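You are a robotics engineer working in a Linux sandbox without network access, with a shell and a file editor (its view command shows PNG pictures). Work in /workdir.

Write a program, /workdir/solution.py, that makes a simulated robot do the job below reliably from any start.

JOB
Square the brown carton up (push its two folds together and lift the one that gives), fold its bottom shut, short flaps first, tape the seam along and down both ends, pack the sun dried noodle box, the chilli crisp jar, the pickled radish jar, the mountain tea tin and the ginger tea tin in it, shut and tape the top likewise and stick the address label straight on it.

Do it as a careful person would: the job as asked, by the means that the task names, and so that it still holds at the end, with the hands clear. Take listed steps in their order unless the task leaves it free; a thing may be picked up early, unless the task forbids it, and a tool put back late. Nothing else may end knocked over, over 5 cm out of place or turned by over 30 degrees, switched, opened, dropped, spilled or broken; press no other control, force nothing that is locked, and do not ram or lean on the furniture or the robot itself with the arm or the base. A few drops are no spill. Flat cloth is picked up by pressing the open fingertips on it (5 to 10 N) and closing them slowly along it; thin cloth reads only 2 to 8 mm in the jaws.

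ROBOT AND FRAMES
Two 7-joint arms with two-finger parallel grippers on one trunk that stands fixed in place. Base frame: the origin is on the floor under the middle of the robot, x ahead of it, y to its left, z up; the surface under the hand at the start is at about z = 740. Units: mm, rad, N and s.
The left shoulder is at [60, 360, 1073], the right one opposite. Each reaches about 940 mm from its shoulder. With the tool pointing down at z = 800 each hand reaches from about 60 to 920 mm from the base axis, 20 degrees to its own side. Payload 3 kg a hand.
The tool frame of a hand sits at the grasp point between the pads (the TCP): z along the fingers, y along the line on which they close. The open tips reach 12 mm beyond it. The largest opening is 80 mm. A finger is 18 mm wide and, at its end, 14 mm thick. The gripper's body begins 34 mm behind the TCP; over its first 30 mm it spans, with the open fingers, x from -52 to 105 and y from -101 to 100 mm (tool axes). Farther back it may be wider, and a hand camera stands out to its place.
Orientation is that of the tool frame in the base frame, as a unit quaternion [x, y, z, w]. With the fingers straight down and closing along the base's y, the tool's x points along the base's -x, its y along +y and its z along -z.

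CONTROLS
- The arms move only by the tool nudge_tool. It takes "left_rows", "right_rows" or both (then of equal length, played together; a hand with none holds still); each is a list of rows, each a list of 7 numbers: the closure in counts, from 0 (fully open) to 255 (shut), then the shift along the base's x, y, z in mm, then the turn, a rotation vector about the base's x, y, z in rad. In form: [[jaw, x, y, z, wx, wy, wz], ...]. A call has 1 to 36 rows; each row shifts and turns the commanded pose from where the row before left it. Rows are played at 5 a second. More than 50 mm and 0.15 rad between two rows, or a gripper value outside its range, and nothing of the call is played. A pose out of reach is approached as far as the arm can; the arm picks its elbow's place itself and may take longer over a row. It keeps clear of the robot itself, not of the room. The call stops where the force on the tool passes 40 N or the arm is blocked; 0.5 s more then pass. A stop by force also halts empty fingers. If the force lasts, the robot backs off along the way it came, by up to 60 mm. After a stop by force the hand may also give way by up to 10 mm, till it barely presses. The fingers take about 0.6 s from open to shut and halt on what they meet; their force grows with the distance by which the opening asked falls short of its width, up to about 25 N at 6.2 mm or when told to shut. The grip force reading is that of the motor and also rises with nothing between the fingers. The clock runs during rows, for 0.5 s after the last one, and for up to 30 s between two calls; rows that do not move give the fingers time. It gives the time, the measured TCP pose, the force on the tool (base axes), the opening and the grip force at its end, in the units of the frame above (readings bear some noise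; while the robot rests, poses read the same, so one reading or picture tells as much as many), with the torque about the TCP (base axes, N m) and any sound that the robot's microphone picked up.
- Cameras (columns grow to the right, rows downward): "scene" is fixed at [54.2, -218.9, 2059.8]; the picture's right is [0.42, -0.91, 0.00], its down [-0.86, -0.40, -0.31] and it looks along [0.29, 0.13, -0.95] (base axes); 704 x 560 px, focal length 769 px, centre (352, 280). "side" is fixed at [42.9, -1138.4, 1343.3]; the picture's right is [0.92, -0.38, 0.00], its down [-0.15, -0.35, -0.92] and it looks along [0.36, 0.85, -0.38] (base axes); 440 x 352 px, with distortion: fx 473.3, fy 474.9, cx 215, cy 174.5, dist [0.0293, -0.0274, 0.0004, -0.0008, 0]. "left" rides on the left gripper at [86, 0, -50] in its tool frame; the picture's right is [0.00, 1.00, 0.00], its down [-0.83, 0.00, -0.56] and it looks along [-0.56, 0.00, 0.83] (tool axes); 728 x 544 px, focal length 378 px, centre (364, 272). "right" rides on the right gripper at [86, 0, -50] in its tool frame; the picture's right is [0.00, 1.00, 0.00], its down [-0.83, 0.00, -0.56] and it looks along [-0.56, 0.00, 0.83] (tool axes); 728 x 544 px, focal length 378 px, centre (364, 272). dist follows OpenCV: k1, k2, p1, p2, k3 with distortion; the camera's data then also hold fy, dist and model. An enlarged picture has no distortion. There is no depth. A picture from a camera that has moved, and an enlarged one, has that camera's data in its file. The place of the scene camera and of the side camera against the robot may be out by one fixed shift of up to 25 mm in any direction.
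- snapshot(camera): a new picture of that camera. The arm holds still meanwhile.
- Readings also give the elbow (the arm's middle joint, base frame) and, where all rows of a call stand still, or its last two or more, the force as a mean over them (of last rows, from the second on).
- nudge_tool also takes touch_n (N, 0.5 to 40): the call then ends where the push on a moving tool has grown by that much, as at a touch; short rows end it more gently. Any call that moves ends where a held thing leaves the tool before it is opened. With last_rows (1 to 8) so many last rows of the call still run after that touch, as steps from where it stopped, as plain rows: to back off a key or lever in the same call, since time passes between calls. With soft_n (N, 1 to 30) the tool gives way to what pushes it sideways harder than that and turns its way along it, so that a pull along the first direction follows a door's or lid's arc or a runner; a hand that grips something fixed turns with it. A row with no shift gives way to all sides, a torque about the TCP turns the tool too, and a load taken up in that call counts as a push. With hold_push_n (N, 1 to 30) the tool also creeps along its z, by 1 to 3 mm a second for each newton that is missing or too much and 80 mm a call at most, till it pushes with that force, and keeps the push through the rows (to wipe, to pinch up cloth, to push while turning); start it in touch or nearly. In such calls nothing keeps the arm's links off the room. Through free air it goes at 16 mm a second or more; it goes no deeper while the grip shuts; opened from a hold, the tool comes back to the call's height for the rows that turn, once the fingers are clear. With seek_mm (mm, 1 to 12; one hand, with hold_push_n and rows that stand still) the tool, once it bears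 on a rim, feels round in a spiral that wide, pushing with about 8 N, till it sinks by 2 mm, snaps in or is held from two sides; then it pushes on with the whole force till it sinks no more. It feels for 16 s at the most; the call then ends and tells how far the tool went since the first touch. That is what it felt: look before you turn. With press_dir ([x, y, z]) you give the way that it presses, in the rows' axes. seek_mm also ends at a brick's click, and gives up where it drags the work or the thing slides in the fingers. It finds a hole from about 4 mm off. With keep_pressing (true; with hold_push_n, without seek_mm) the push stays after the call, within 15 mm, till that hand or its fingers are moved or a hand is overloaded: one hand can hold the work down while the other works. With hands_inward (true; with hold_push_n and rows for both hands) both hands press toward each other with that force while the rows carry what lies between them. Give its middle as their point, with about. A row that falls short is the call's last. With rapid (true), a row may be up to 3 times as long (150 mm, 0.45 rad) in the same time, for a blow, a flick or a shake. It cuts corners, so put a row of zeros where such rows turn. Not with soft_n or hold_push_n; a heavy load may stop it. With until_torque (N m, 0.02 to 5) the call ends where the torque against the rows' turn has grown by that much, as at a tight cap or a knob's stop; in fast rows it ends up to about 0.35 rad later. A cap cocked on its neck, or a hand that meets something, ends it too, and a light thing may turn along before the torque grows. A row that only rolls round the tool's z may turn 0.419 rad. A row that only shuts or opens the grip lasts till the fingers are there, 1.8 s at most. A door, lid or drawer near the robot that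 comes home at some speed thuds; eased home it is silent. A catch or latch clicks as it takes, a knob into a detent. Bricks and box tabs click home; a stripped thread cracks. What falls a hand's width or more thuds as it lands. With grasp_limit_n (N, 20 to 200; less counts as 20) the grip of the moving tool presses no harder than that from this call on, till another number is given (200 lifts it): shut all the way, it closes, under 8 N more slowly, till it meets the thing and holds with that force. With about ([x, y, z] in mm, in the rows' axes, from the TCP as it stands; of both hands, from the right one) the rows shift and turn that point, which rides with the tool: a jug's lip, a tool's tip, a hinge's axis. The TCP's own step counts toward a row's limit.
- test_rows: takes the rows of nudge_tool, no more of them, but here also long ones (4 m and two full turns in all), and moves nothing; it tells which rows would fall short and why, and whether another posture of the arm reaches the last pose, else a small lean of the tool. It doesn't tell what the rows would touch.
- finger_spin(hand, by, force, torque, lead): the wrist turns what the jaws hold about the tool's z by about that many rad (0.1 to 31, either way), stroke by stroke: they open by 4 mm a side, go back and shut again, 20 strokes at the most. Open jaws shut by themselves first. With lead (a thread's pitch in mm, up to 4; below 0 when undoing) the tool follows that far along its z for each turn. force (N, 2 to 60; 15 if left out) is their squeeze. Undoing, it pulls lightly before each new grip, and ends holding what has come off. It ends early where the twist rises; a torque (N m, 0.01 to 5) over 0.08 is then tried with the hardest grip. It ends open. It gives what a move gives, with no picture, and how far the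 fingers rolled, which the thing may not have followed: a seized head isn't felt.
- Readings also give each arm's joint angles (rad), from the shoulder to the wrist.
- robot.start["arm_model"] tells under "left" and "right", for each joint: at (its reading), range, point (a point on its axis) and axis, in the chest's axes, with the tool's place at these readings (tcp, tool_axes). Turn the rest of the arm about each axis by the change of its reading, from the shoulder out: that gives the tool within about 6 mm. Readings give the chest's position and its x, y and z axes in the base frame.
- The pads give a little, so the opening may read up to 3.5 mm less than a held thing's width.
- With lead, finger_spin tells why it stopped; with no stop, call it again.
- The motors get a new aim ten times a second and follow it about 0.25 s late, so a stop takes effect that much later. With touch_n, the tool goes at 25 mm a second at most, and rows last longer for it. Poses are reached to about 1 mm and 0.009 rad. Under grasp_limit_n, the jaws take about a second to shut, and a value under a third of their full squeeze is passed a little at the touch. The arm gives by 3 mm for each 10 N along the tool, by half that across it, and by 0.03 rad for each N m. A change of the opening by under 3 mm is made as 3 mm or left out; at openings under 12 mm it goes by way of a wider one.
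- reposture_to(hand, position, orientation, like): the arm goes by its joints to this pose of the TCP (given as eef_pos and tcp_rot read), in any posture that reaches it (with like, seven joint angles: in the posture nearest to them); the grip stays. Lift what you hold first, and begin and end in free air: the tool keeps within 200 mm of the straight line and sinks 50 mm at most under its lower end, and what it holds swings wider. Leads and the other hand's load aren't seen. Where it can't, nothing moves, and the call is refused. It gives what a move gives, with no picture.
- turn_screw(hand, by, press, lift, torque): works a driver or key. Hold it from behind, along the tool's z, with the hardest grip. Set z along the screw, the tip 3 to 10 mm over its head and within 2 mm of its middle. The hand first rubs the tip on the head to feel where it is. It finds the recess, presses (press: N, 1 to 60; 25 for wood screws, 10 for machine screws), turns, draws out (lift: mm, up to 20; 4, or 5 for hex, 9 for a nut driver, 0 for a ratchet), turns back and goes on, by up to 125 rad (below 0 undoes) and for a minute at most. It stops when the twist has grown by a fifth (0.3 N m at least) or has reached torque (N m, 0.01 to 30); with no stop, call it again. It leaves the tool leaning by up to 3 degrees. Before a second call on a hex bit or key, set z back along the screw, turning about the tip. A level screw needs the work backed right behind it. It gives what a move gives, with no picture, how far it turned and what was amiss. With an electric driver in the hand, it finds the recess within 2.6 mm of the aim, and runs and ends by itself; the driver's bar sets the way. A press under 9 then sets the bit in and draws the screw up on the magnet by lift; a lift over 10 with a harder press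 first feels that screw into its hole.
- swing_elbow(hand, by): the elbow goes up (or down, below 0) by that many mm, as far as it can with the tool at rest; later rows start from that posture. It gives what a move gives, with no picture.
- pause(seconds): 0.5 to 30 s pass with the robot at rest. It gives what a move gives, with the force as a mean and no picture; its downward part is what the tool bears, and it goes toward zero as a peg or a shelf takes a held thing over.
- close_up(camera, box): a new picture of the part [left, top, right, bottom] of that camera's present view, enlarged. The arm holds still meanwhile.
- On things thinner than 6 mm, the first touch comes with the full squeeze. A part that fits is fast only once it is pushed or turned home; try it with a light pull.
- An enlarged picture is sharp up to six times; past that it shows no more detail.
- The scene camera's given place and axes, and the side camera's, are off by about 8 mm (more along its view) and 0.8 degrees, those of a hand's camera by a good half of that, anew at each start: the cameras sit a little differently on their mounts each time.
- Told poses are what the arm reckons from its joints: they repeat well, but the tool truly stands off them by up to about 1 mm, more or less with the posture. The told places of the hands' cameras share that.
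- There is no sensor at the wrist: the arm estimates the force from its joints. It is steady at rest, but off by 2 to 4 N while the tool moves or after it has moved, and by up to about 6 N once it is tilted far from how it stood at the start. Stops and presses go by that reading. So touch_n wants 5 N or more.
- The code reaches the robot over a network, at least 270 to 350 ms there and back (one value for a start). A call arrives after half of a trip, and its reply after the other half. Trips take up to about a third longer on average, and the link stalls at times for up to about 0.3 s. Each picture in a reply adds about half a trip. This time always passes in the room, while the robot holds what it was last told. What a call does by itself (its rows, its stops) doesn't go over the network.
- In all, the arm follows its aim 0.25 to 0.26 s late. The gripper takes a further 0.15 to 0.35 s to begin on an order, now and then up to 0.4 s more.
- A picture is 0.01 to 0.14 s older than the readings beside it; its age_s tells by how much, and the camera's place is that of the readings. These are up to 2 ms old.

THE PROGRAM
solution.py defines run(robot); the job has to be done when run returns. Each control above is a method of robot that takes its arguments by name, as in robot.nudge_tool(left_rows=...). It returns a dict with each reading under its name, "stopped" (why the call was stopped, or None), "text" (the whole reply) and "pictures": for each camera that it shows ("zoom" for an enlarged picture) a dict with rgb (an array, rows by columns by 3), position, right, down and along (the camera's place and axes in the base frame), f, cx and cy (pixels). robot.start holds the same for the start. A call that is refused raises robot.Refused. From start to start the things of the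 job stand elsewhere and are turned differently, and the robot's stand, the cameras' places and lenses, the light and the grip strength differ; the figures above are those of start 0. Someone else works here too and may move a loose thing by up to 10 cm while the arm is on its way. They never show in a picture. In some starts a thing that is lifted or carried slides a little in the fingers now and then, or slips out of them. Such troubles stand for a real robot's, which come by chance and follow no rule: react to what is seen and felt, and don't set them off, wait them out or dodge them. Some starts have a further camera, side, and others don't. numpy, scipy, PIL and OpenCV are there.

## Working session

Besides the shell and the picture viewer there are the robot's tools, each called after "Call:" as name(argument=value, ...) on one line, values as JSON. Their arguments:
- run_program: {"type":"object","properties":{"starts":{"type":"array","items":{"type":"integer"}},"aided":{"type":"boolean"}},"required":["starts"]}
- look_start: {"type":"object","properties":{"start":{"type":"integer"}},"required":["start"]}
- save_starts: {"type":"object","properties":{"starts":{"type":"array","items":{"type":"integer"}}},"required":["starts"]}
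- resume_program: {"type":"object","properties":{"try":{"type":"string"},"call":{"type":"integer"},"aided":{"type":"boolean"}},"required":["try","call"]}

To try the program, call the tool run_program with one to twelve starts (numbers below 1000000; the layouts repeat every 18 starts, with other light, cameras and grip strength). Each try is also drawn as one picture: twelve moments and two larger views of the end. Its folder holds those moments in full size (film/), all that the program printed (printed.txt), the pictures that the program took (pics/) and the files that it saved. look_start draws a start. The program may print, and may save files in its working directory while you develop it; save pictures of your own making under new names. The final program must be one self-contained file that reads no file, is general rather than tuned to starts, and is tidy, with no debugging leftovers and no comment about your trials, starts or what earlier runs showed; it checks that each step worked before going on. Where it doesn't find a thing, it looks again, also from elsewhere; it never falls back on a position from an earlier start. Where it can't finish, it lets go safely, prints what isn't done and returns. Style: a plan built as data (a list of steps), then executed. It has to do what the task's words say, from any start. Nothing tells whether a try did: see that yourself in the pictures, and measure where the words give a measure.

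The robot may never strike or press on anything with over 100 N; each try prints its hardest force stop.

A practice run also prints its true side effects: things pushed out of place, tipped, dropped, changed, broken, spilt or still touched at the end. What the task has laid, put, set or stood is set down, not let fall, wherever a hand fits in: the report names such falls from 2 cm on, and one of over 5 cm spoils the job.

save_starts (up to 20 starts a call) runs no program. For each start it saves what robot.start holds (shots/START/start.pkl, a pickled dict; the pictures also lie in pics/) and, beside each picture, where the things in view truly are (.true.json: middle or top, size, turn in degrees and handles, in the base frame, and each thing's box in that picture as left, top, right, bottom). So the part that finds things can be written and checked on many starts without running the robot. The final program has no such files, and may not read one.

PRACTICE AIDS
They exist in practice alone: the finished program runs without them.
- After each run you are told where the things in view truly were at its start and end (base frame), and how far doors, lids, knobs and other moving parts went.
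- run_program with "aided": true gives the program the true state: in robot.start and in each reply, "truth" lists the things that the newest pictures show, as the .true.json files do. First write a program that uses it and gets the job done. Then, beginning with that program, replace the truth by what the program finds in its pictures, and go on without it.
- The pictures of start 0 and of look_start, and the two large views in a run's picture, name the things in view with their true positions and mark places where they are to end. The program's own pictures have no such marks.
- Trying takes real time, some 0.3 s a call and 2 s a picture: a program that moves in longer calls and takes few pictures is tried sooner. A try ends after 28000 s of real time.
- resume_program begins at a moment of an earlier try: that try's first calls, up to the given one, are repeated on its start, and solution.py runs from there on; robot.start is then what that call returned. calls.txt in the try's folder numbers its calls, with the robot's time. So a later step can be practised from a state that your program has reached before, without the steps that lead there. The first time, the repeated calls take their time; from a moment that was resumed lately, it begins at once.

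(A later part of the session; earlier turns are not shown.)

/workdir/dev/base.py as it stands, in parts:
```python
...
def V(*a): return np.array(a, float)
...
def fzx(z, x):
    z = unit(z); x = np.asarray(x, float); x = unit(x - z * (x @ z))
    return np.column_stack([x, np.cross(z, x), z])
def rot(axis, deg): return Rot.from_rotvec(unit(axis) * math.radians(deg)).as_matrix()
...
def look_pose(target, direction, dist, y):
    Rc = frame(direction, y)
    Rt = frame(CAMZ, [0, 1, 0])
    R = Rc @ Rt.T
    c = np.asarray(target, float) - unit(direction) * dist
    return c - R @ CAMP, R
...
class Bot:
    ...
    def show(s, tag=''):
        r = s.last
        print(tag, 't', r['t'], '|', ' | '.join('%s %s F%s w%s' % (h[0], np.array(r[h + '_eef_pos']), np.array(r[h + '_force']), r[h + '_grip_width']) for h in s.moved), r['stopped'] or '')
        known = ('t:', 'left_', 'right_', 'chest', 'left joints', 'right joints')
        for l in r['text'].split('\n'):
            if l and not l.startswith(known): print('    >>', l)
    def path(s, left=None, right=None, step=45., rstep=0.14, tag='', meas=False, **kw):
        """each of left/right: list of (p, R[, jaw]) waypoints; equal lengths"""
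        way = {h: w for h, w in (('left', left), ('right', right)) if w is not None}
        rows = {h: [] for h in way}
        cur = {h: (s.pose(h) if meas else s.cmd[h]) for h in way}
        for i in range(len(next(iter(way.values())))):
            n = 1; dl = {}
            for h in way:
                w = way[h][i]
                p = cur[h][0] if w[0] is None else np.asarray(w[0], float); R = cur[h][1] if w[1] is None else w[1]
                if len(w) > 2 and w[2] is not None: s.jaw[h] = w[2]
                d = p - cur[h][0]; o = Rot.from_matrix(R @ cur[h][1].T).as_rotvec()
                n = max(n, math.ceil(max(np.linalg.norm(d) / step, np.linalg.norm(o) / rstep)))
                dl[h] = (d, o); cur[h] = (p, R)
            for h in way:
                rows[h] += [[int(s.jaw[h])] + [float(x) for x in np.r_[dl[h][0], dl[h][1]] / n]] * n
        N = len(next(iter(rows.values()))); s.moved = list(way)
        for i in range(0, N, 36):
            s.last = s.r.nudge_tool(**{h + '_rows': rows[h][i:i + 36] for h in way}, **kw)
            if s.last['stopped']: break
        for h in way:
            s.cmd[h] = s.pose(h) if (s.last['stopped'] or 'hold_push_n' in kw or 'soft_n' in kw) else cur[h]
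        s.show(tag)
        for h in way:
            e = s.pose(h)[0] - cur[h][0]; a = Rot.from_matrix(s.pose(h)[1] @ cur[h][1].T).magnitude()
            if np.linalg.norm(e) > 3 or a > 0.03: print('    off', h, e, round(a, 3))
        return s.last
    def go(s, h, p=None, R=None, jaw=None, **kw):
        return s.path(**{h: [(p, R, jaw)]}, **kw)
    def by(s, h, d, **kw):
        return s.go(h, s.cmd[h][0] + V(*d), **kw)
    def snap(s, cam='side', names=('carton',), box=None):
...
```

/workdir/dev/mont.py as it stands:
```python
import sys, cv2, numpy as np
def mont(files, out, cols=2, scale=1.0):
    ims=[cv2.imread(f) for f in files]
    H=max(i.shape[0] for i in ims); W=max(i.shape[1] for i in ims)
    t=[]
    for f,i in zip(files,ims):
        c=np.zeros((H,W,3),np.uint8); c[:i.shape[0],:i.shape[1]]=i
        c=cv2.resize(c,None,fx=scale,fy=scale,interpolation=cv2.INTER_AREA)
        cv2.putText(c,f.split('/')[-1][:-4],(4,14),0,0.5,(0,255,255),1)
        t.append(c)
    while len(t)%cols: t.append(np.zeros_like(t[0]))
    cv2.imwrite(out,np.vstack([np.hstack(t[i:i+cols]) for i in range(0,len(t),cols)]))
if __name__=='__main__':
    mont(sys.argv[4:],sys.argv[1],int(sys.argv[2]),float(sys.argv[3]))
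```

Call:
run_program(starts=[11], aided=true)

```text
start 11: the program ran to its end; ended at 11 s after 8 calls; force stops 0; side effects: none; picture: runs/004_start11/film.png
truly, at the start (base frame, mm): brown carton middle [378.0, -52.0, 742.0], turned -90.0 degrees; sun dried noodle box middle [630.0, -45.0, 760.0], turned -90.0 degrees; brown carton inside top [336.0, -52.0, 813.0], turned -90.0 degrees; chilli crisp jar middle [311.0, 208.0, 772.0], turned -33.0 degrees; pickled radish jar middle [332.0, 110.0, 772.0], turned 99.0 degrees; mountain tea tin middle [460.0, 184.0, 774.0], turned -88.0 degrees; ginger tea tin middle [518.0, 116.0, 774.0], turned -79.0 degrees; address label middle [625.0, 143.0, 815.0], turned -86.0 degrees; carton leaflet middle [774.0, -150.0, 873.0], turned -90.0 degrees; brown carton back top flap middle [462.0, -192.0, 751.0], turned to 0.0 degrees (shut 90.0, open 0.0); red tape gun middle [500.0, -369.0, 769.0], turned 7.0 degrees; brown carton right top flap middle [458.0, -222.0, 744.0], turned to -0.0 degrees (shut 90.0, open 0.0); brown carton front top flap middle [461.0, -52.0, 742.0], turned to 0.0 degrees (shut 90.0, open 0.0); brown carton left top flap middle [457.0, -22.0, 748.0], turned to 0.0 degrees (shut 90.0, open 0.0); brown carton back wall middle [378.0, -192.0, 751.0], turned to 178.0 degrees (shut 90.0, open 0.0); brown carton right wall middle [378.0, -222.0, 744.0], turned to 2.0 degrees (shut 90.0, open 0.0)
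truly, at the end (base frame, mm): brown carton middle [378.0, -52.0, 742.0], turned -90.0 degrees; sun dried noodle box middle [630.0, -45.0, 760.0], turned -90.0 degrees; brown carton inside top [336.0, -52.0, 813.0], turned -90.0 degrees; chilli crisp jar middle [311.0, 208.0, 772.0], turned -33.0 degrees; pickled radish jar middle [332.0, 110.0, 772.0], turned 99.0 degrees; mountain tea tin middle [460.0, 184.0, 774.0], turned -88.0 degrees; ginger tea tin middle [518.0, 116.0, 774.0], turned -79.0 degrees; address label middle [625.0, 143.0, 815.0], turned -86.0 degrees; brown carton right wall middle [378.0, -222.0, 744.0], turned to 2.0 degrees (shut 90.0, open 0.0); brown carton back wall middle [378.0, -192.0, 751.0], turned to 178.0 degrees (shut 90.0, open 0.0); brown carton right top flap middle [458.0, -222.0, 744.0], turned to -0.0 degrees (shut 90.0, open 0.0); brown carton right bottom flap middle [298.0, -222.0, 744.0], turned to -0.0 degrees (shut 90.0, open 0.0); brown carton left wall middle [378.0, -22.0, 748.0], turned to 2.0 degrees (shut 90.0, open 0.0); brown carton left top flap middle [457.0, -22.0, 748.0], turned to 0.0 degrees (shut 90.0, open 0.0); brown carton back top flap middle [462.0, -192.0, 751.0], turned to 0.0 degrees (shut 90.0, open 0.0); brown carton back bottom flap middle [294.0, -192.0, 751.0], turned to 0.0 degrees (shut 90.0, open 0.0)
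truly, parts that move: brown carton back top flap turns from 90 (shut) to 0 (open) degrees: 0 at the start, 0 to 0 on the way, 0 at the end; brown carton right top flap turns from 90 (shut) to 0 (open) degrees: -0 at the start, -0 to -0 on the way, -0 at the end; brown carton front top flap turns from 90 (shut) to 0 (open) degrees: 0 at the start, 0 to 0 on the way, 0 at the end; brown carton left top flap turns from 90 (shut) to 0 (open) degrees: 0 at the start, 0 to 0 on the way, 0 at the end; brown carton back wall turns from 90 (shut) to 0 (open) degrees: 178 at the start, 178 to 178 on the way, 178 at the end; brown carton right wall turns from 90 (shut) to 0 (open) degrees: 2 at the start, 2 to 2 on the way, 2 at the end; brown carton left wall turns from 90 (shut) to 0 (open) degrees: 2 at the start, 2 to 2 on the way, 2 at the end; brown carton left bottom flap turns from 90 (shut) to 0 (open) degrees: 0 at the start, 0 to 0 on the way, 0 at the end
 t 3.1 | l [387.8  64.2 949.1] F[ 0.8  0.1 -0.5] w0.0 | r [ 379.1 -310.2  949.8] F[1.  0.2 2. ] w0.0 
   SNAP 
   SNAP 
 t 5.7 | l [402.9  63.9 830.4] F[ 0.3 -1.9 -0.6] w0.0 
 t 7.5 | r [ 378.  -309.8  770. ] F[1.1 0.3 0.3] w0.0 
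 t 9.6 | r [ 378.6 -309.6  752.5] F[ 0.3 -0.9  0.8] w0.0 stopped in row 7 (right hand): the force on the tool changed by as much as was asked; the commanded pose now lies on the row's line, as far along as the tool got
    >> stopped in row 7 (right hand): the force on the tool changed by as much as was asked; the commanded pose now lies on the row's line, as far along as the tool got
    off right [0.6 0.4 7.5] 0.004
   SNAP C [378.0, -52.0, 742.0] y-90.0 t0; C back bottom 0.0; C back top 0.0; C back wall 178.0; C inside [336.0, -52.0, 813.0] y-90.0 tNone; C left top 0.0; C left wall 2.0; C right bottom -0.0; C right top -0.0; C right wall 2.0
   SNAP
```

```bash
cd /workdir; python3 dev/mont.py pics/m.png 2 1 $(ls runs/004_start11/pics/*.png | tail -n 4)
```

```text
(no output)
```

View /workdir/pics/m.png

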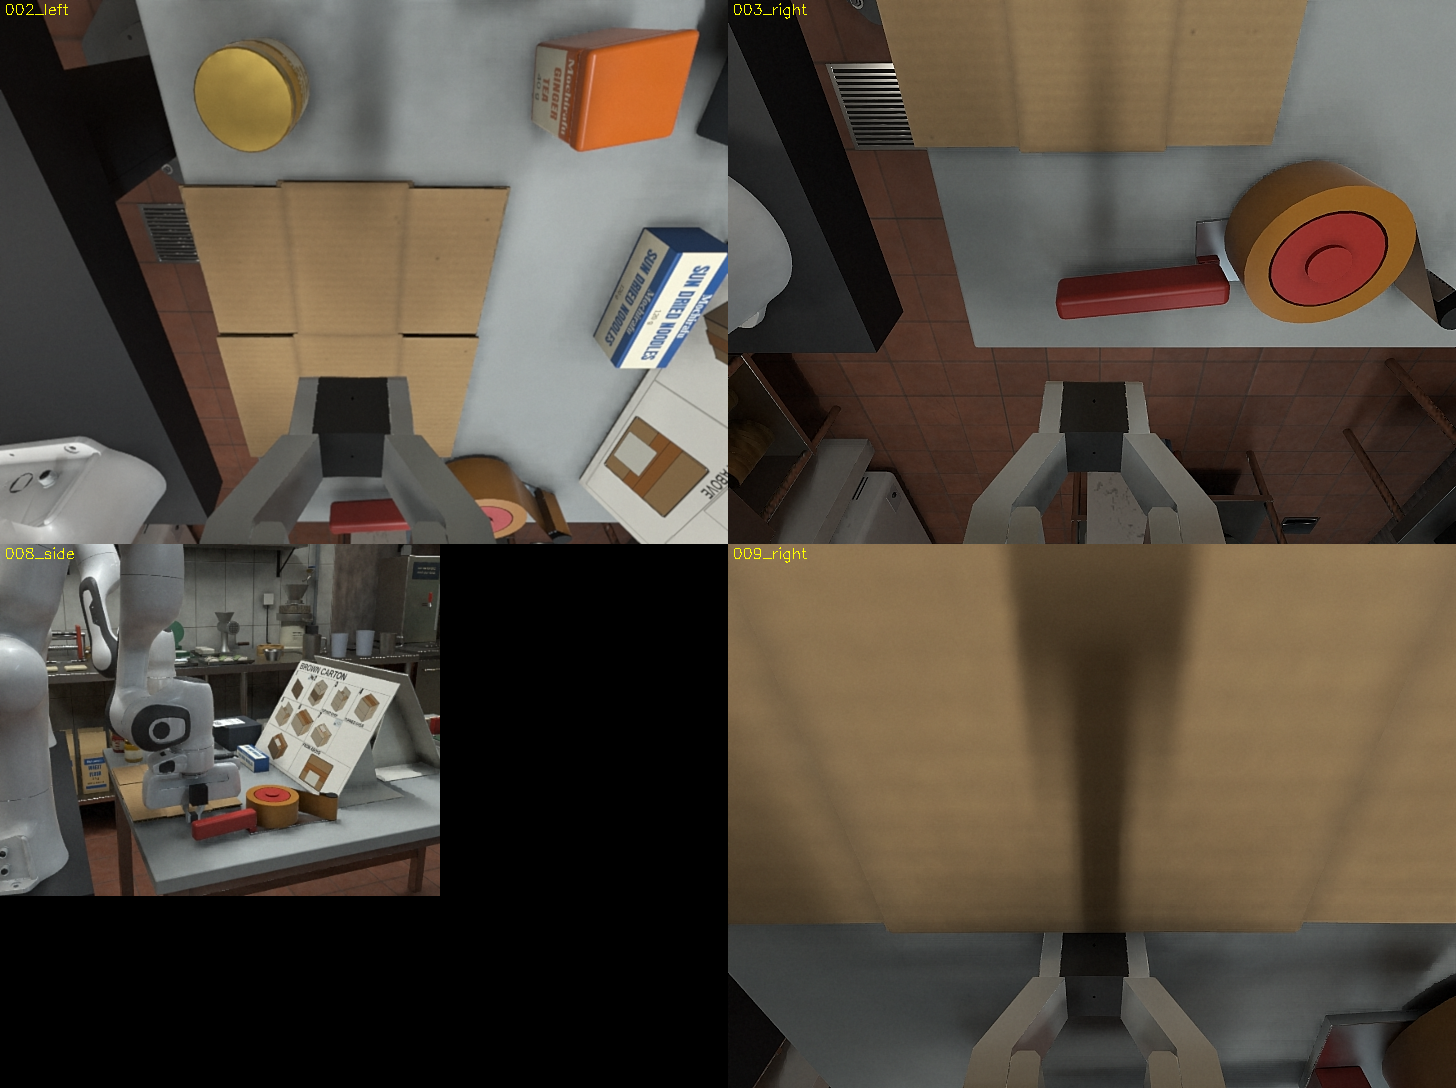

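```bash
cd /workdir; cat dev/base.py > solution.py; cat >> solution.py <<'E'

def run(robot):
    b = Bot(robot)
    D = fzx(-Z, -X)
    b.go('right', [450, -170, 1000], D, 100)
    p, R = look_pose([450, -170, 1050], [0, -1, 0], 330, [1, 0, 0])
    b.go('left', p, R); b.snap('left', ())
    b.go('right', None, fzx(-Z, Y), 255); b.snap('left', ())
    b.go('right', None, fzx(-Z, -Y), 0); b.snap('left', ())
    b.go('right', [450, -170, 1050], fzx(Y, Z), 0); b.snap('left', ())
    b.go('right', [450, -270, 1000], fzx(-Z, Y), 255)
    b.go('left', [332, 110, 950], fzx(-Z, Y), 0)
    b.go('left', [332, 110, 790])
    b.go('left', jaw=255); b.go('left', [332, 110, 900]); b.go('left', [580, -180, 900]);  b.go('left', [580, -180, 791], step=20); b.go('left', jaw=0); b.go('left', [580, -180, 900])
    RL = fzx(-Z, Y); RR = fzx(-Z, Y)
    yl, yr, x = 48, -292, 378
    b.path(left=[([x, yl+13, 900], RL, 255)], right=[([x, yr-13, 900], RR, 255)])
    b.path(left=[([x, yl+13, 770], RL, 255)], right=[([x, yr-13, 770], RR, 255)])
    b.path(left=[([x, yl+13, 754], RL, 255)], right=[([x, yr-13, 754], RR, 255)], step=8)
    b.go('right', [x, yr+10, 754], touch_n=10, step=2)
    b.snap('side')
    y0 = b.cmd['right'][0][1]
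    for a0, a1 in ((0, 10), (10, 20), (20, 30), (30, 45)):
        b.path(right=[([x, y0 + 140 * (1 - math.cos(math.radians(a))), 754 + 140 * math.sin(math.radians(a))], None) for a in np.linspace(a0, a1, 6)[1:]], tag=str(a1))
        print(b.last['left_force'])
        b.snap('side', box=[60, 170, 320, 340])
E
```

```text
(no output)
```

Call:
run_program(starts=[11], aided=true)

```text
start 11: the program ran to its end; ended at 61 s after 31 calls; force stops 0; side effects: none; picture: runs/005_start11/film.png
truly, at the start (base frame, mm): brown carton middle [378.0, -52.0, 742.0], turned -90.0 degrees; sun dried noodle box middle [630.0, -45.0, 760.0], turned -90.0 degrees; brown carton inside top [336.0, -52.0, 813.0], turned -90.0 degrees; chilli crisp jar middle [311.0, 208.0, 772.0], turned -33.0 degrees; pickled radish jar middle [332.0, 110.0, 772.0], turned 99.0 degrees; mountain tea tin middle [460.0, 184.0, 774.0], turned -88.0 degrees; ginger tea tin middle [518.0, 116.0, 774.0], turned -79.0 degrees; address label middle [625.0, 143.0, 815.0], turned -86.0 degrees; carton leaflet middle [774.0, -150.0, 873.0], turned -90.0 degrees; brown carton back top flap middle [462.0, -192.0, 751.0], turned to 0.0 degrees (shut 90.0, open 0.0); red tape gun middle [500.0, -369.0, 769.0], turned 7.0 degrees; brown carton right top flap middle [458.0, -222.0, 744.0], turned to -0.0 degrees (shut 90.0, open 0.0); brown carton front top flap middle [461.0, -52.0, 742.0], turned to 0.0 degrees (shut 90.0, open 0.0); brown carton left top flap middle [457.0, -22.0, 748.0], turned to 0.0 degrees (shut 90.0, open 0.0); brown carton back wall middle [378.0, -192.0, 751.0], turned to 178.0 degrees (shut 90.0, open 0.0); brown carton right wall middle [378.0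, -222.0, 744.0], turned to 2.0 degrees (shut 90.0, open 0.0)
truly, at the end (base frame, mm): sun dried noodle box middle [630.0, -45.0, 760.0], turned -90.0 degrees; brown carton inside top [336.0, -32.0, 813.0], turned -90.0 degrees; chilli crisp jar middle [311.0, 208.0, 772.0], turned -33.0 degrees; pickled radish jar middle [559.0, -155.0, 772.0], turned 99.0 degrees; mountain tea tin middle [460.0, 184.0, 774.0], turned -88.0 degrees; ginger tea tin middle [518.0, 116.0, 774.0], turned -79.0 degrees; address label middle [625.0, 143.0, 815.0], turned -86.0 degrees; brown carton left wall middle [378.0, -2.0, 748.0], turned to 2.0 degrees (shut 90.0, open 0.0); brown carton left bottom flap middle [298.0, -2.0, 748.0], turned to 0.0 degrees (shut 90.0, open 0.0); brown carton right wall middle [378.0, -202.0, 744.0], turned to 2.0 degrees (shut 90.0, open 0.0); brown carton back wall middle [378.0, -172.0, 751.0], turned to 178.0 degrees (shut 90.0, open 0.0); brown carton left top flap middle [458.0, -2.0, 748.0], turned to 0.0 degrees (shut 90.0, open 0.0); brown carton front bottom flap middle [294.0, -32.0, 742.0], turned to 0.0 degrees (shut 90.0, open 0.0); brown carton right bottom flap middle [298.0, -202.0, 744.0], turned to -0.0 degrees (shut 90.0, open 0.0); brown carton right top flap middle [458.0, -202.0, 744.0], turned to -0.0 degrees (shut 90.0, open 0.0); brown carton back bottom flap middle [294.0, -172.0, 751.0], turned to 0.0 degrees (shut 90.0, open 0.0)
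truly, parts that move: brown carton back top flap turns from 90 (shut) to 0 (open) degrees: 0 at the start, 0 to 0 on the way, 0 at the end; brown carton right top flap turns from 90 (shut) to 0 (open) degrees: -0 at the start, -0 to -0 on the way, -0 at the end; brown carton front top flap turns from 90 (shut) to 0 (open) degrees: 0 at the start, 0 to 0 on the way, 0 at the end; brown carton left top flap turns from 90 (shut) to 0 (open) degrees: 0 at the start, 0 to 0 on the way, 0 at the end; brown carton back wall turns from 90 (shut) to 0 (open) degrees: 178 at the start, 178 to 178 on the way, 178 at the end; brown carton right wall turns from 90 (shut) to 0 (open) degrees: 2 at the start, 2 to 2 on the way, 2 at the end; brown carton back bottom flap turns from 90 (shut) to 0 (open) degrees: 0 at the start, 0 to 0 on the way, 0 at the end; brown carton left wall turns from 90 (shut) to 0 (open) degrees: 2 at the start, 2 to 2 on the way, 2 at the end
60.2 -155.1  900.4] F[ 0.3  0.8 -2.5] w49.0 
    >> left hand out of reach, approached as far as the arm can: row 9 (row 9: the arm would meet the other arm; short by 32.0 mm and 0.0 rad)
    off left [-19.8  24.9   0.4] 0.003
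 t 39.9 | l [ 559.3 -155.   791.6] F[ 0.6 -0.1 -0.8] w49.0 
    off left [-20.7  25.    0.6] 0.002
 t 41.3 | l [ 559.2 -155.   791.4] F[ 1.2 -1.2 -0.8] w79.8 
    off left [-20.8  25.    0.4] 0.002
 t 42.8 | l [ 559.3 -154.   900.9] F[ 2.  -1.2 -1. ] w79.8 
    off left [-20.7  26.    0.9] 0.002
 t 45.0 | l [357.4  85.4 900.4] F[ 2.9 -1.9 -1.3] w0.0 | r [ 377.6 -303.9  899.6] F[-1.2 -0.1  2.1] w0.0 
    off left [-20.6  24.4   0.4] 0.005
 t 46.5 | l [356.9  85.5 770.9] F[-0.3 -1.  -0.2] w0.0 | r [ 377.8 -304.4  770.9] F[0.7 0.5 2.3] w0.0 
    off left [-21.1  24.5   0.9] 0.002
 t 47.8 | l [357.   85.6 753.8] F[ 0.  -1.1 -1.9] w0.0 | r [ 378.  -304.7  754.2] F[1.4 0.  1.4] w0.0 
    off left [-21.   24.6  -0.2] 0.004
 t 51.0 | r [ 378.1 -281.4  754.2] F[-0.3 -0.8 -0.1] w0.0 
   SNAP C [378.0, -33.0, 742.0] y-90.0 t0; C back wall 178.0; C front bottom 0.0; C inside [336.0, -33.0, 813.0] y-90.0 tNone; C left bottom 0.0; C left top 0.0; C left wall 2.0; C right bottom -0.0; C right top -0.0; C right wall 2.0
10 t 53.5 | r [ 377.7 -278.9  778.7] F[ 0.9 -1.4 -0.6] w0.0 
[1.0, -1.5, -0.9]
   SNAP C [378.0, -32.0, 742.0] y-90.0 t0; C back wall 178.0; C front bottom 0.0; C inside [336.0, -32.0, 813.0] y-90.0 tNone; C left bottom 0.0; C left top 0.0; C left wall 2.0; C right bottom -0.0; C right top -0.0; C right wall 2.0
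20 t 55.8 | r [ 377.7 -273.4  801.8] F[-0.9  0.1  0.1] w0.0 
[1.2, -1.5, -0.7]
   SNAP C [378.0, -32.0, 742.0] y-90.0 t0; C back wall 178.0; C front bottom 0.0; C inside [336.0, -32.0, 813.0] y-90.0 tNone; C left bottom 0.0; C left top 0.0; C left wall 2.0; C right bottom -0.0; C right top -0.0; C right wall 2.0
30 t 58.2 | r [ 377.7 -262.4  824.4] F[0.7 0.1 0.6] w0.0 
[1.0, -1.4, -0.8]
   SNAP C [378.0, -32.0, 742.0] y-90.0 t0; C back wall 178.0; C front bottom 0.0; C inside [336.0, -32.0, 813.0] y-90.0 tNone; C left bottom 0.0; C left top 0.0; C left wall 2.0; C right bottom -0.0; C right top -0.0; C right wall 2.0
45 t 60.6 | r [ 377.6 -239.7  853.4] F[-0.7  0.8  0.4] w0.0 
[1.1, -1.5, -0.9]
   SNAP C [378.0, -32.0, 742.0] y-90.0 t0; C back wall 178.0; C front bottom 0.0; C inside [336.0, -32.0, 813.0] y-90.0 tNone; C left bottom 0.0; C left top 0.0; C left wall 2.0; C right bottom -0.0; C right top -0.0; C right wall 2.0
```

```bash
cd /workdir; python3 dev/mont.py pics/m.png 2 1 $(ls runs/005_start11/pics/*left.png | tail -n 4); head -20 runs/005_start11/printed.txt
```

```text
 t 2.5 | r [ 450.5 -169.5 1000. ] F[ 0.  -1.3  0.6] w49.0 
 t 6.0 | l [ 450.2   70.5 1093.8] F[ 1.5 -1.2 -1.6] w80.2 
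   SNAP 
 t 10.5 | r [ 450.7 -169.7 1000.1] F[ 1.7 -1.7 -0.1] w0.0 
   SNAP 
 t 16.5 | r [ 450.3 -169.5 1000.5] F[-1.   0.8  1. ] w79.8 
   SNAP 
 t 22.5 | r [ 449.7 -170.  1050.2] F[0.9 2.4 1.7] w79.8 
   SNAP 
 t 26.3 | r [ 450.4 -269.7  999.8] F[ 0.6 -1.4  0.4] w0.0 
 t 28.5 | l [331.5 111.3 950.4] F[ 3.1 -0.9 -1.5] w80.2 
 t 30.2 | l [331.7 110.7 791.2] F[-0.1 -0.3 -1. ] w80.2 
 t 32.5 | l [331.7 110.8 790.2] F[ 1.3 -0.3 -0.3] w49.0 
 t 34.0 | l [331.6 110.1 901. ] F[ 1.9  0.4 -3.4] w49.0 
 t 37.4 | l [ 560.2 -155.1  900.4] F[ 0.3  0.8 -2.5] w49.0 
    >> left hand out of reach, approached as far as the arm can: row 9 (row 9: the arm would meet the other arm; short by 32.0 mm and 0.0 rad)
    off left [-19.8  24.9   0.4] 0.003
 t 39.9 | l [ 559.3 -155.   791.6] F[ 0.6 -0.1 -0.8] w49.0 
    off left [-20.7  25.    0.6] 0.002
 t 41.3 | l [ 559.2 -155.   791.4] F[ 1.2 -1.2 -0.8] w79.8 
```

View /workdir/pics/m.png

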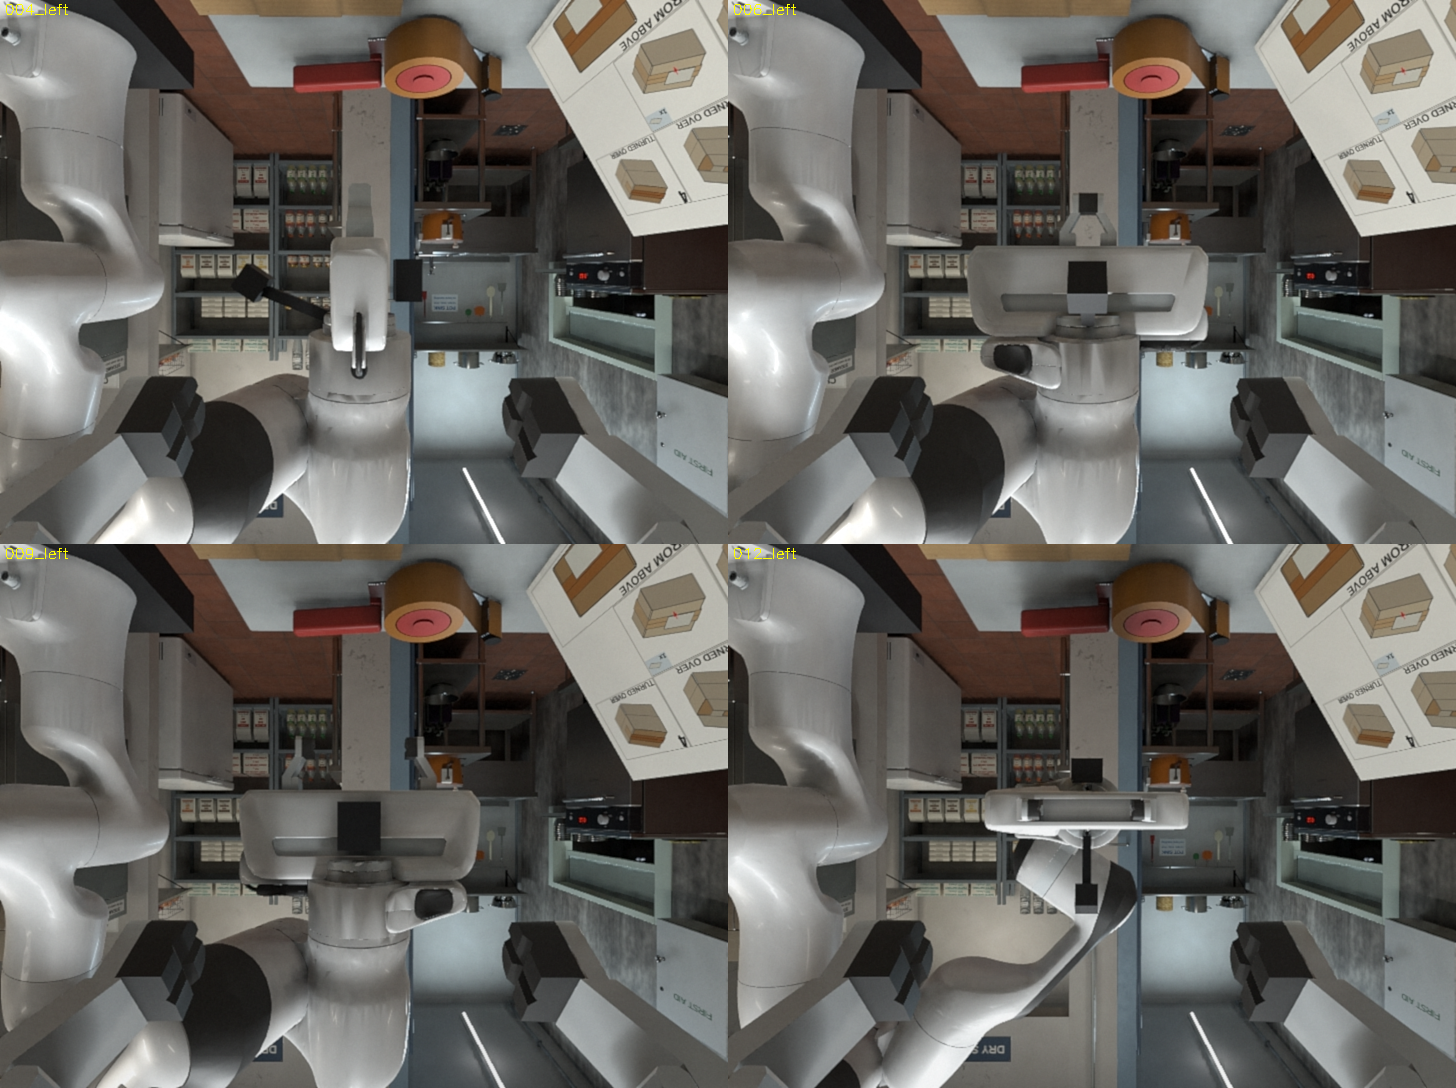

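```bash
cd /workdir; sed -i "s/if (s.last\['stopped'\] or 'hold_push_n' in kw/if (s.last['stopped'] or 'out of reach' in s.last['text'] or 'hold_push_n' in kw/" dev/base.py; grep -n "out of reach" dev/base.py | head -2; sed -n 14,22p runs/005_start11/calls.txt
cat dev/base.py > solution.py; cat >> solution.py <<'E'

def run(robot):
    b = Bot(robot)
    RL = fzx(-Z, Y); RR = fzx(-Z, Y)
    yl, yr, x = 48, -292, 378
    b.path(left=[([x, yl+13, 900], RL, 255)], right=[([x, yr-13, 900], RR, 255)])
    b.path(left=[([x, yl+13, 770], RL, 255)], right=[([x, yr-13, 770], RR, 255)])
    b.path(left=[([x, yl+13, 754], RL, 255)], right=[([x, yr-13, 754], RR, 255)], step=8)
    b.go('right', [x, yr+10, 754], touch_n=10, step=2)
    b.snap('side', ('wall',))
    y0 = b.cmd['right'][0][1]
    for a0, a1 in ((0, 10), (10, 20), (20, 30), (30, 45)):
        b.path(right=[([x, y0 + 140 * (1 - math.cos(math.radians(a))), 754 + 140 * math.sin(math.radians(a))], None) for a in np.linspace(a0, a1, 6)[1:]], tag=str(a1))
        print(b.last['left_force'])
        b.snap('side', ('wall',), box=[60, 170, 320, 340])
E
```

```text
65:            s.cmd[h] = s.pose(h) if (s.last['stopped'] or 'out of reach' in s.last['text'] or 'hold_push_n' in kw or 'soft_n' in kw) else cur[h]
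14 34.0 s nudge_tool
15 37.4 s nudge_tool
16 39.9 s nudge_tool
17 41.3 s nudge_tool
18 42.8 s nudge_tool
19 45.0 s nudge_tool
20 46.5 s nudge_tool
21 47.8 s nudge_tool
22 51.0 s nudge_tool
```

Call:
resume_program(try="runs/005_start11", call=18, aided=true)

```text
start 11: the program ran to its end; ended at 61 s after 13 calls; force stops 0; side effects: none; picture: runs/006_start11/film.png
truly, at the start (base frame, mm): brown carton middle [378.0, -52.0, 742.0], turned -90.0 degrees; sun dried noodle box middle [630.0, -45.0, 760.0], turned -90.0 degrees; brown carton inside top [336.0, -52.0, 813.0], turned -90.0 degrees; chilli crisp jar middle [311.0, 208.0, 772.0], turned -33.0 degrees; pickled radish jar middle [332.0, 110.0, 772.0], turned 99.0 degrees; mountain tea tin middle [460.0, 184.0, 774.0], turned -88.0 degrees; ginger tea tin middle [518.0, 116.0, 774.0], turned -79.0 degrees; address label middle [625.0, 143.0, 815.0], turned -86.0 degrees; carton leaflet middle [774.0, -150.0, 873.0], turned -90.0 degrees; brown carton back top flap middle [462.0, -192.0, 751.0], turned to 0.0 degrees (shut 90.0, open 0.0); red tape gun middle [500.0, -369.0, 769.0], turned 7.0 degrees; brown carton right top flap middle [458.0, -222.0, 744.0], turned to -0.0 degrees (shut 90.0, open 0.0); brown carton front top flap middle [461.0, -52.0, 742.0], turned to 0.0 degrees (shut 90.0, open 0.0); brown carton left top flap middle [457.0, -22.0, 748.0], turned to 0.0 degrees (shut 90.0, open 0.0); brown carton back wall middle [378.0, -192.0, 751.0], turned to 178.0 degrees (shut 90.0, open 0.0); brown carton right wall middle [378.0, -222.0, 744.0], turned to 2.0 degrees (shut 90.0, open 0.0)
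truly, at the end (base frame, mm): sun dried noodle box middle [630.0, -45.0, 760.0], turned -90.0 degrees; brown carton inside top [336.0, -45.0, 813.0], turned -90.0 degrees; chilli crisp jar middle [311.0, 208.0, 772.0], turned -33.0 degrees; pickled radish jar middle [559.0, -155.0, 772.0], turned 99.0 degrees; mountain tea tin middle [460.0, 184.0, 774.0], turned -88.0 degrees; ginger tea tin middle [518.0, 116.0, 774.0], turned -79.0 degrees; address label middle [625.0, 143.0, 815.0], turned -86.0 degrees; brown carton left wall middle [378.0, -15.0, 748.0], turned to 2.0 degrees (shut 90.0, open 0.0); brown carton left top flap middle [458.0, -15.0, 748.0], turned to 0.0 degrees (shut 90.0, open 0.0); brown carton left bottom flap middle [298.0, -15.0, 748.0], turned to 0.0 degrees (shut 90.0, open 0.0); brown carton right wall middle [378.0, -216.0, 744.0], turned to 2.0 degrees (shut 90.0, open 0.0); brown carton back wall middle [378.0, -185.0, 751.0], turned to 178.0 degrees (shut 90.0, open 0.0); brown carton front top flap middle [462.0, -45.0, 742.0], turned to 0.0 degrees (shut 90.0, open 0.0); brown carton front bottom flap middle [294.0, -46.0, 742.0], turned to 0.0 degrees (shut 90.0, open 0.0); brown carton right bottom flap middle [299.0, -216.0, 744.0], turned to -0.0 degrees (shut 90.0, open 0.0); brown carton right top flap middle [458.0, -215.0, 744.0], turned to -0.0 degrees (shut 90.0, open 0.0)
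truly, parts that move: brown carton back top flap turns from 90 (shut) to 0 (open) degrees: 0 at the start, 0 to 0 on the way, 0 at the end; brown carton right top flap turns from 90 (shut) to 0 (open) degrees: -0 at the start, -0 to -0 on the way, -0 at the end; brown carton front top flap turns from 90 (shut) to 0 (open) degrees: 0 at the start, 0 to 0 on the way, 0 at the end; brown carton left top flap turns from 90 (shut) to 0 (open) degrees: 0 at the start, 0 to 0 on the way, 0 at the end; brown carton back wall turns from 90 (shut) to 0 (open) degrees: 178 at the start, 178 to 178 on the way, 178 at the end; brown carton right wall turns from 90 (shut) to 0 (open) degrees: 2 at the start, 2 to 2 on the way, 2 at the end; brown carton back bottom flap turns from 90 (shut) to 0 (open) degrees: 0 at the start, 0 to 0 on the way, 0 at the end; brown carton left wall turns from 90 (shut) to 0 (open) degrees: 2 at the start, 2 to 2 on the way, 2 at the end
 t 45.0 | l [378.1  59.5 899. ] F[ 2.8 -2.2 -1.2] w0.0 | r [ 377.1 -305.2  899.9] F[-1.2 -0.5  1.2] w0.0 
 t 46.5 | l [377.3  59.7 770.3] F[ 1.9 -1.1 -1.3] w0.0 | r [ 377.  -304.9  769.8] F[1.6 1.  1.2] w0.0 
 t 47.8 | l [378.2  60.5 753.1] F[ 1.8 -1.7 -1.5] w0.0 | r [ 376.6 -304.7  754.5] F[ 1.2 -0.6  1.6] w0.0 
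 t 50.4 | r [ 377.1 -294.2  754.2] F[ 0.8  0.5 -1.1] w0.0 stopped in row 9 (right hand): the force on the tool changed by as much as was asked; the commanded pose now lies on the row's line, as far along as the tool got
    >> stopped in row 9 (right hand): the force on the tool changed by as much as was asked; the commanded pose now lies on the row's line, as far along as the tool got
    off right [ -0.9 -12.2   0.2] 0.004
   SNAP C back wall 178.0; C left wall 2.0; C right wall 2.0
10 t 52.8 | r [ 377.6 -292.   778.3] F[-0.6  0.5 -0.4] w0.0 
[1.3, -0.4, -1.5]
   SNAP C back wall 178.0; C left wall 2.0; C right wall 2.0
20 t 55.2 | r [ 377.5 -285.3  801.6] F[-0.6 -0.8  0. ] w0.0 
[0.7, -0.6, -2.2]
   SNAP C back wall 178.0; C left wall 2.0; C right wall 2.0
30 t 57.7 | r [ 378.6 -275.   824.2] F[-0.6 -0.5  0.1] w0.0 
[0.7, -0.8, -2.1]
   SNAP C back wall 178.0; C left wall 2.0; C right wall 2.0
45 t 60.1 | r [ 377.7 -253.4  853.6] F[ 0.2 -0.7 -0.9] w0.0 
[0.7, -0.8, -2.2]
   SNAP C back wall 178.0; C left wall 2.0; C right wall 2.0
```

```bash
cd /workdir; sed -i "s/if l and not l.startswith(known): print/if l and not l.startswith(known) and l != r['stopped']: print/" dev/base.py
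cat dev/base.py > solution.py; cat >> solution.py <<'E'

def run(robot):
    b = Bot(robot)
    x = 378
    b.by('right', [0, 4, 0], step=1)
    print(b.last['left_force'])
    y0 = b.cmd['right'][0][1]
    for a0, a1 in ((2, 8), (8, 20), (20, 30), (30, 45)):
        b.path(right=[([x, y0 + 140 * (1 - math.cos(math.radians(a))), 749 + 140 * math.sin(math.radians(a))], None) for a in np.linspace(a0, a1, 6)[1:]], tag=str(a1))
        print(b.last['left_force'])
        b.snap('side', ('wall',), box=[60, 170, 320, 340])
E
cat runs/006_start11/calls.txt | tail -14 | head -6
```

```text
18 42.8 s nudge_tool
19 45.0 s nudge_tool
20 46.5 s nudge_tool
21 47.8 s nudge_tool
22 50.4 s nudge_tool
23 50.8 s snapshot
```

Call:
resume_program(try="runs/006_start11", call=22, aided=true)

```text
start 11: the program ran to its end; ended at 62 s after 9 calls; force stops 1, the hardest at 47 N; side effects: none; picture: runs/007_start11/film.png
truly, at the start (base frame, mm): brown carton middle [378.0, -52.0, 742.0], turned -90.0 degrees; sun dried noodle box middle [630.0, -45.0, 760.0], turned -90.0 degrees; brown carton inside top [336.0, -52.0, 813.0], turned -90.0 degrees; chilli crisp jar middle [311.0, 208.0, 772.0], turned -33.0 degrees; pickled radish jar middle [332.0, 110.0, 772.0], turned 99.0 degrees; mountain tea tin middle [460.0, 184.0, 774.0], turned -88.0 degrees; ginger tea tin middle [518.0, 116.0, 774.0], turned -79.0 degrees; address label middle [625.0, 143.0, 815.0], turned -86.0 degrees; carton leaflet middle [774.0, -150.0, 873.0], turned -90.0 degrees; brown carton back top flap middle [462.0, -192.0, 751.0], turned to 0.0 degrees (shut 90.0, open 0.0); red tape gun middle [500.0, -369.0, 769.0], turned 7.0 degrees; brown carton right top flap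 middle [458.0, -222.0, 744.0], turned to -0.0 degrees (shut 90.0, open 0.0); brown carton front top flap middle [461.0, -52.0, 742.0], turned to 0.0 degrees (shut 90.0, open 0.0); brown carton left top flap middle [457.0, -22.0, 748.0], turned to 0.0 degrees (shut 90.0, open 0.0); brown carton back wall middle [378.0, -192.0, 751.0], turned to 178.0 degrees (shut 90.0, open 0.0); brown carton right wall middle [378.0, -222.0, 744.0], turned to 2.0 degrees (shut 90.0, open 0.0)
truly, at the end (base frame, mm): sun dried noodle box middle [630.0, -45.0, 760.0], turned -90.0 degrees; brown carton inside top [338.0, -33.0, 813.0], turned -90.0 degrees; chilli crisp jar middle [311.0, 208.0, 772.0], turned -33.0 degrees; pickled radish jar middle [559.0, -155.0, 772.0], turned 99.0 degrees; mountain tea tin middle [460.0, 184.0, 774.0], turned -88.0 degrees; ginger tea tin middle [518.0, 116.0, 774.0], turned -79.0 degrees; address label middle [625.0, 143.0, 815.0], turned -86.0 degrees; brown carton left wall middle [380.0, -3.0, 748.0], turned to 2.0 degrees (shut 90.0, open 0.0); brown carton left top flap middle [460.0, -3.0, 748.0], turned to 0.1 degrees (shut 90.0, open 0.0); brown carton left bottom flap middle [300.0, -3.0, 748.0], turned to 0.1 degrees (shut 90.0, open 0.0); brown carton right wall middle [380.0, -203.0, 744.0], turned to 2.0 degrees (shut 90.0, open 0.0); brown carton back wall middle [380.0, -173.0, 751.0], turned to 178.0 degrees (shut 90.0, open 0.0); brown carton front top flap middle [464.0, -33.0, 742.0], turned to 0.1 degrees (shut 90.0, open 0.0); brown carton right bottom flap middle [300.0, -203.0, 744.0], turned to 0.0 degrees (shut 90.0, open 0.0); brown carton front bottom flap middle [296.0, -33.0, 742.0], turned to 0.1 degrees (shut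 90.0, open 0.0); brown carton right top flap middle [460.0, -203.0, 744.0], turned to 0.0 degrees (shut 90.0, open 0.0)
truly, parts that move: brown carton back top flap turns from 90 (shut) to 0 (open) degrees: 0 at the start, 0 to 0 on the way, 0 at the end; brown carton right top flap turns from 90 (shut) to 0 (open) degrees: -0 at the start, -0 to -0 on the way, 0 at the end; brown carton front top flap turns from 90 (shut) to 0 (open) degrees: 0 at the start, 0 to 0.1 on the way, 0.1 at the end; brown carton left top flap turns from 90 (shut) to 0 (open) degrees: 0 at the start, 0 to 0.1 on the way, 0.1 at the end; brown carton back wall turns from 90 (shut) to 0 (open) degrees: 178 at the start, 178 to 178 on the way, 178 at the end; brown carton right wall turns from 90 (shut) to 0 (open) degrees: 2 at the start, 2 to 2 on the way, 2 at the end; brown carton left wall turns from 90 (shut) to 0 (open) degrees: 2 at the start, 2 to 2 on the way, 2 at the end; brown carton left bottom flap turns from 90 (shut) to 0 (open) degrees: 0 at the start, 0 to 0.1 on the way, 0.1 at the end
 t 52.1 | r [ 377.  -292.1  754. ] F[-0.3 -6.1  1.6] w0.0 
[1.7, 4.1, 0.0]
8 t 54.0 | r [ 377.3 -291.1  768.1] F[ 0.8 -5.4 -0.2] w0.0 
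[1.5, 5.1, -0.5]
   SNAP C back wall 178.0; C left wall 2.0; C right wall 2.0
20 t 56.3 | r [ 377.5 -285.3  797.1] F[  0.9 -15.5  -0.2] w0.0 
    off right [-0.5 -3.3  0.2] 0.005
[0.5, 13.5, 0.7]
   SNAP C back wall 178.0; C left wall 2.0; C right wall 2.0
30 t 58.7 | r [ 377. -278.  820.] F[ -1.  -26.7   5.5] w0.0 
    off right [-1.  -6.4  1. ] 0.01
[1.9, 24.0, 2.1]
   SNAP C back wall 178.0; C left wall 2.0; C right wall 2.0
45 t 60.9 | r [ 376.9 -269.1  837.8] F[ 1.  -0.9  0.5] w9.9 stopped in row 5 (right hand): the force on the tool passed its limit at 47 N (the readings are from after the stop); the commanded pose is now the measured one
    >> stops so far: 1, the hardest at 47 N
    off right [ -1.1 -19.7 -10.2] 0.019
[2.4, -0.9, -0.3]
   SNAP C back wall 178.0; C left wall 2.0; C right wall 2.0
```

```bash
cd /workdir; python3 dev/mont.py pics/m.png 2 1 $(ls runs/007_start11/pics/*zoom.png | tail -n 4)
```

```text
(no output)
```

View /workdir/pics/m.png

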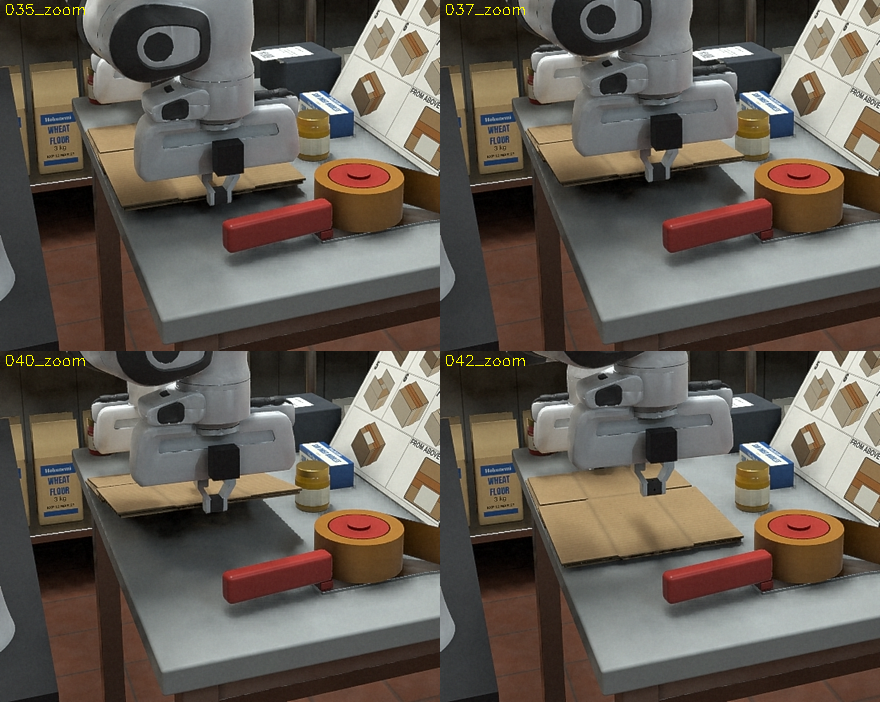

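```bash
cd /workdir; cat dev/base.py > solution.py; cat >> solution.py <<'E'

def run(robot):
    b = Bot(robot)
    x = 378
    yl, yr = 55, -285
    def tcp(corner, R, side):
        return V(*corner) - R @ V(side * 8, 0, 12)
    for tl, zl, tr, zr in ((0, 741.5, 0, 742), (0, 741.5, 0, 750), (12, 742, 0, 750), (12, 742, -10, 745), (12, 742, 15, 750.5)):
        RL = rot(X, -tl) @ fzx(-Z, Y); RR = rot(X, tr) @ fzx(-Z, Y)
        b.path(left=[(tcp([x, yl + 3, zl], RL, -1), RL)], right=[(tcp([x, yr - 6, zr], RR, 1), RR)], step=5, rstep=0.05)
        b.path(left=[(tcp([x, yl, zl], RL, -1), RL)], right=[(tcp([x, yr, zr], RR, 1), RR)], step=2)
        for k in range(8):
            b.path(left=[(b.cmd['left'][0] - V(0, 1.5, 0), None)], right=[(b.cmd['right'][0] + V(0, 1.5, 0), None)], step=0.7)
            if b.last['right_force'][1] < -27 or b.last['stopped']: break
        b.snap('side', ('left wall',), box=[100, 220, 260, 320])
        b.by('right', [0, 0, 4], step=1)
        b.snap('side', ('left wall',), box=[100, 220, 260, 320])
        if b.T['brown carton left wall']['now'] > 3: return
        b.by('right', [0, 0, -4], step=1)
        b.path(left=[(b.cmd['left'][0] + V(0, 12, 0), None)], right=[(b.cmd['right'][0] - V(0, 12, 0), None)], step=2)
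E
```

```text
(no output)
```

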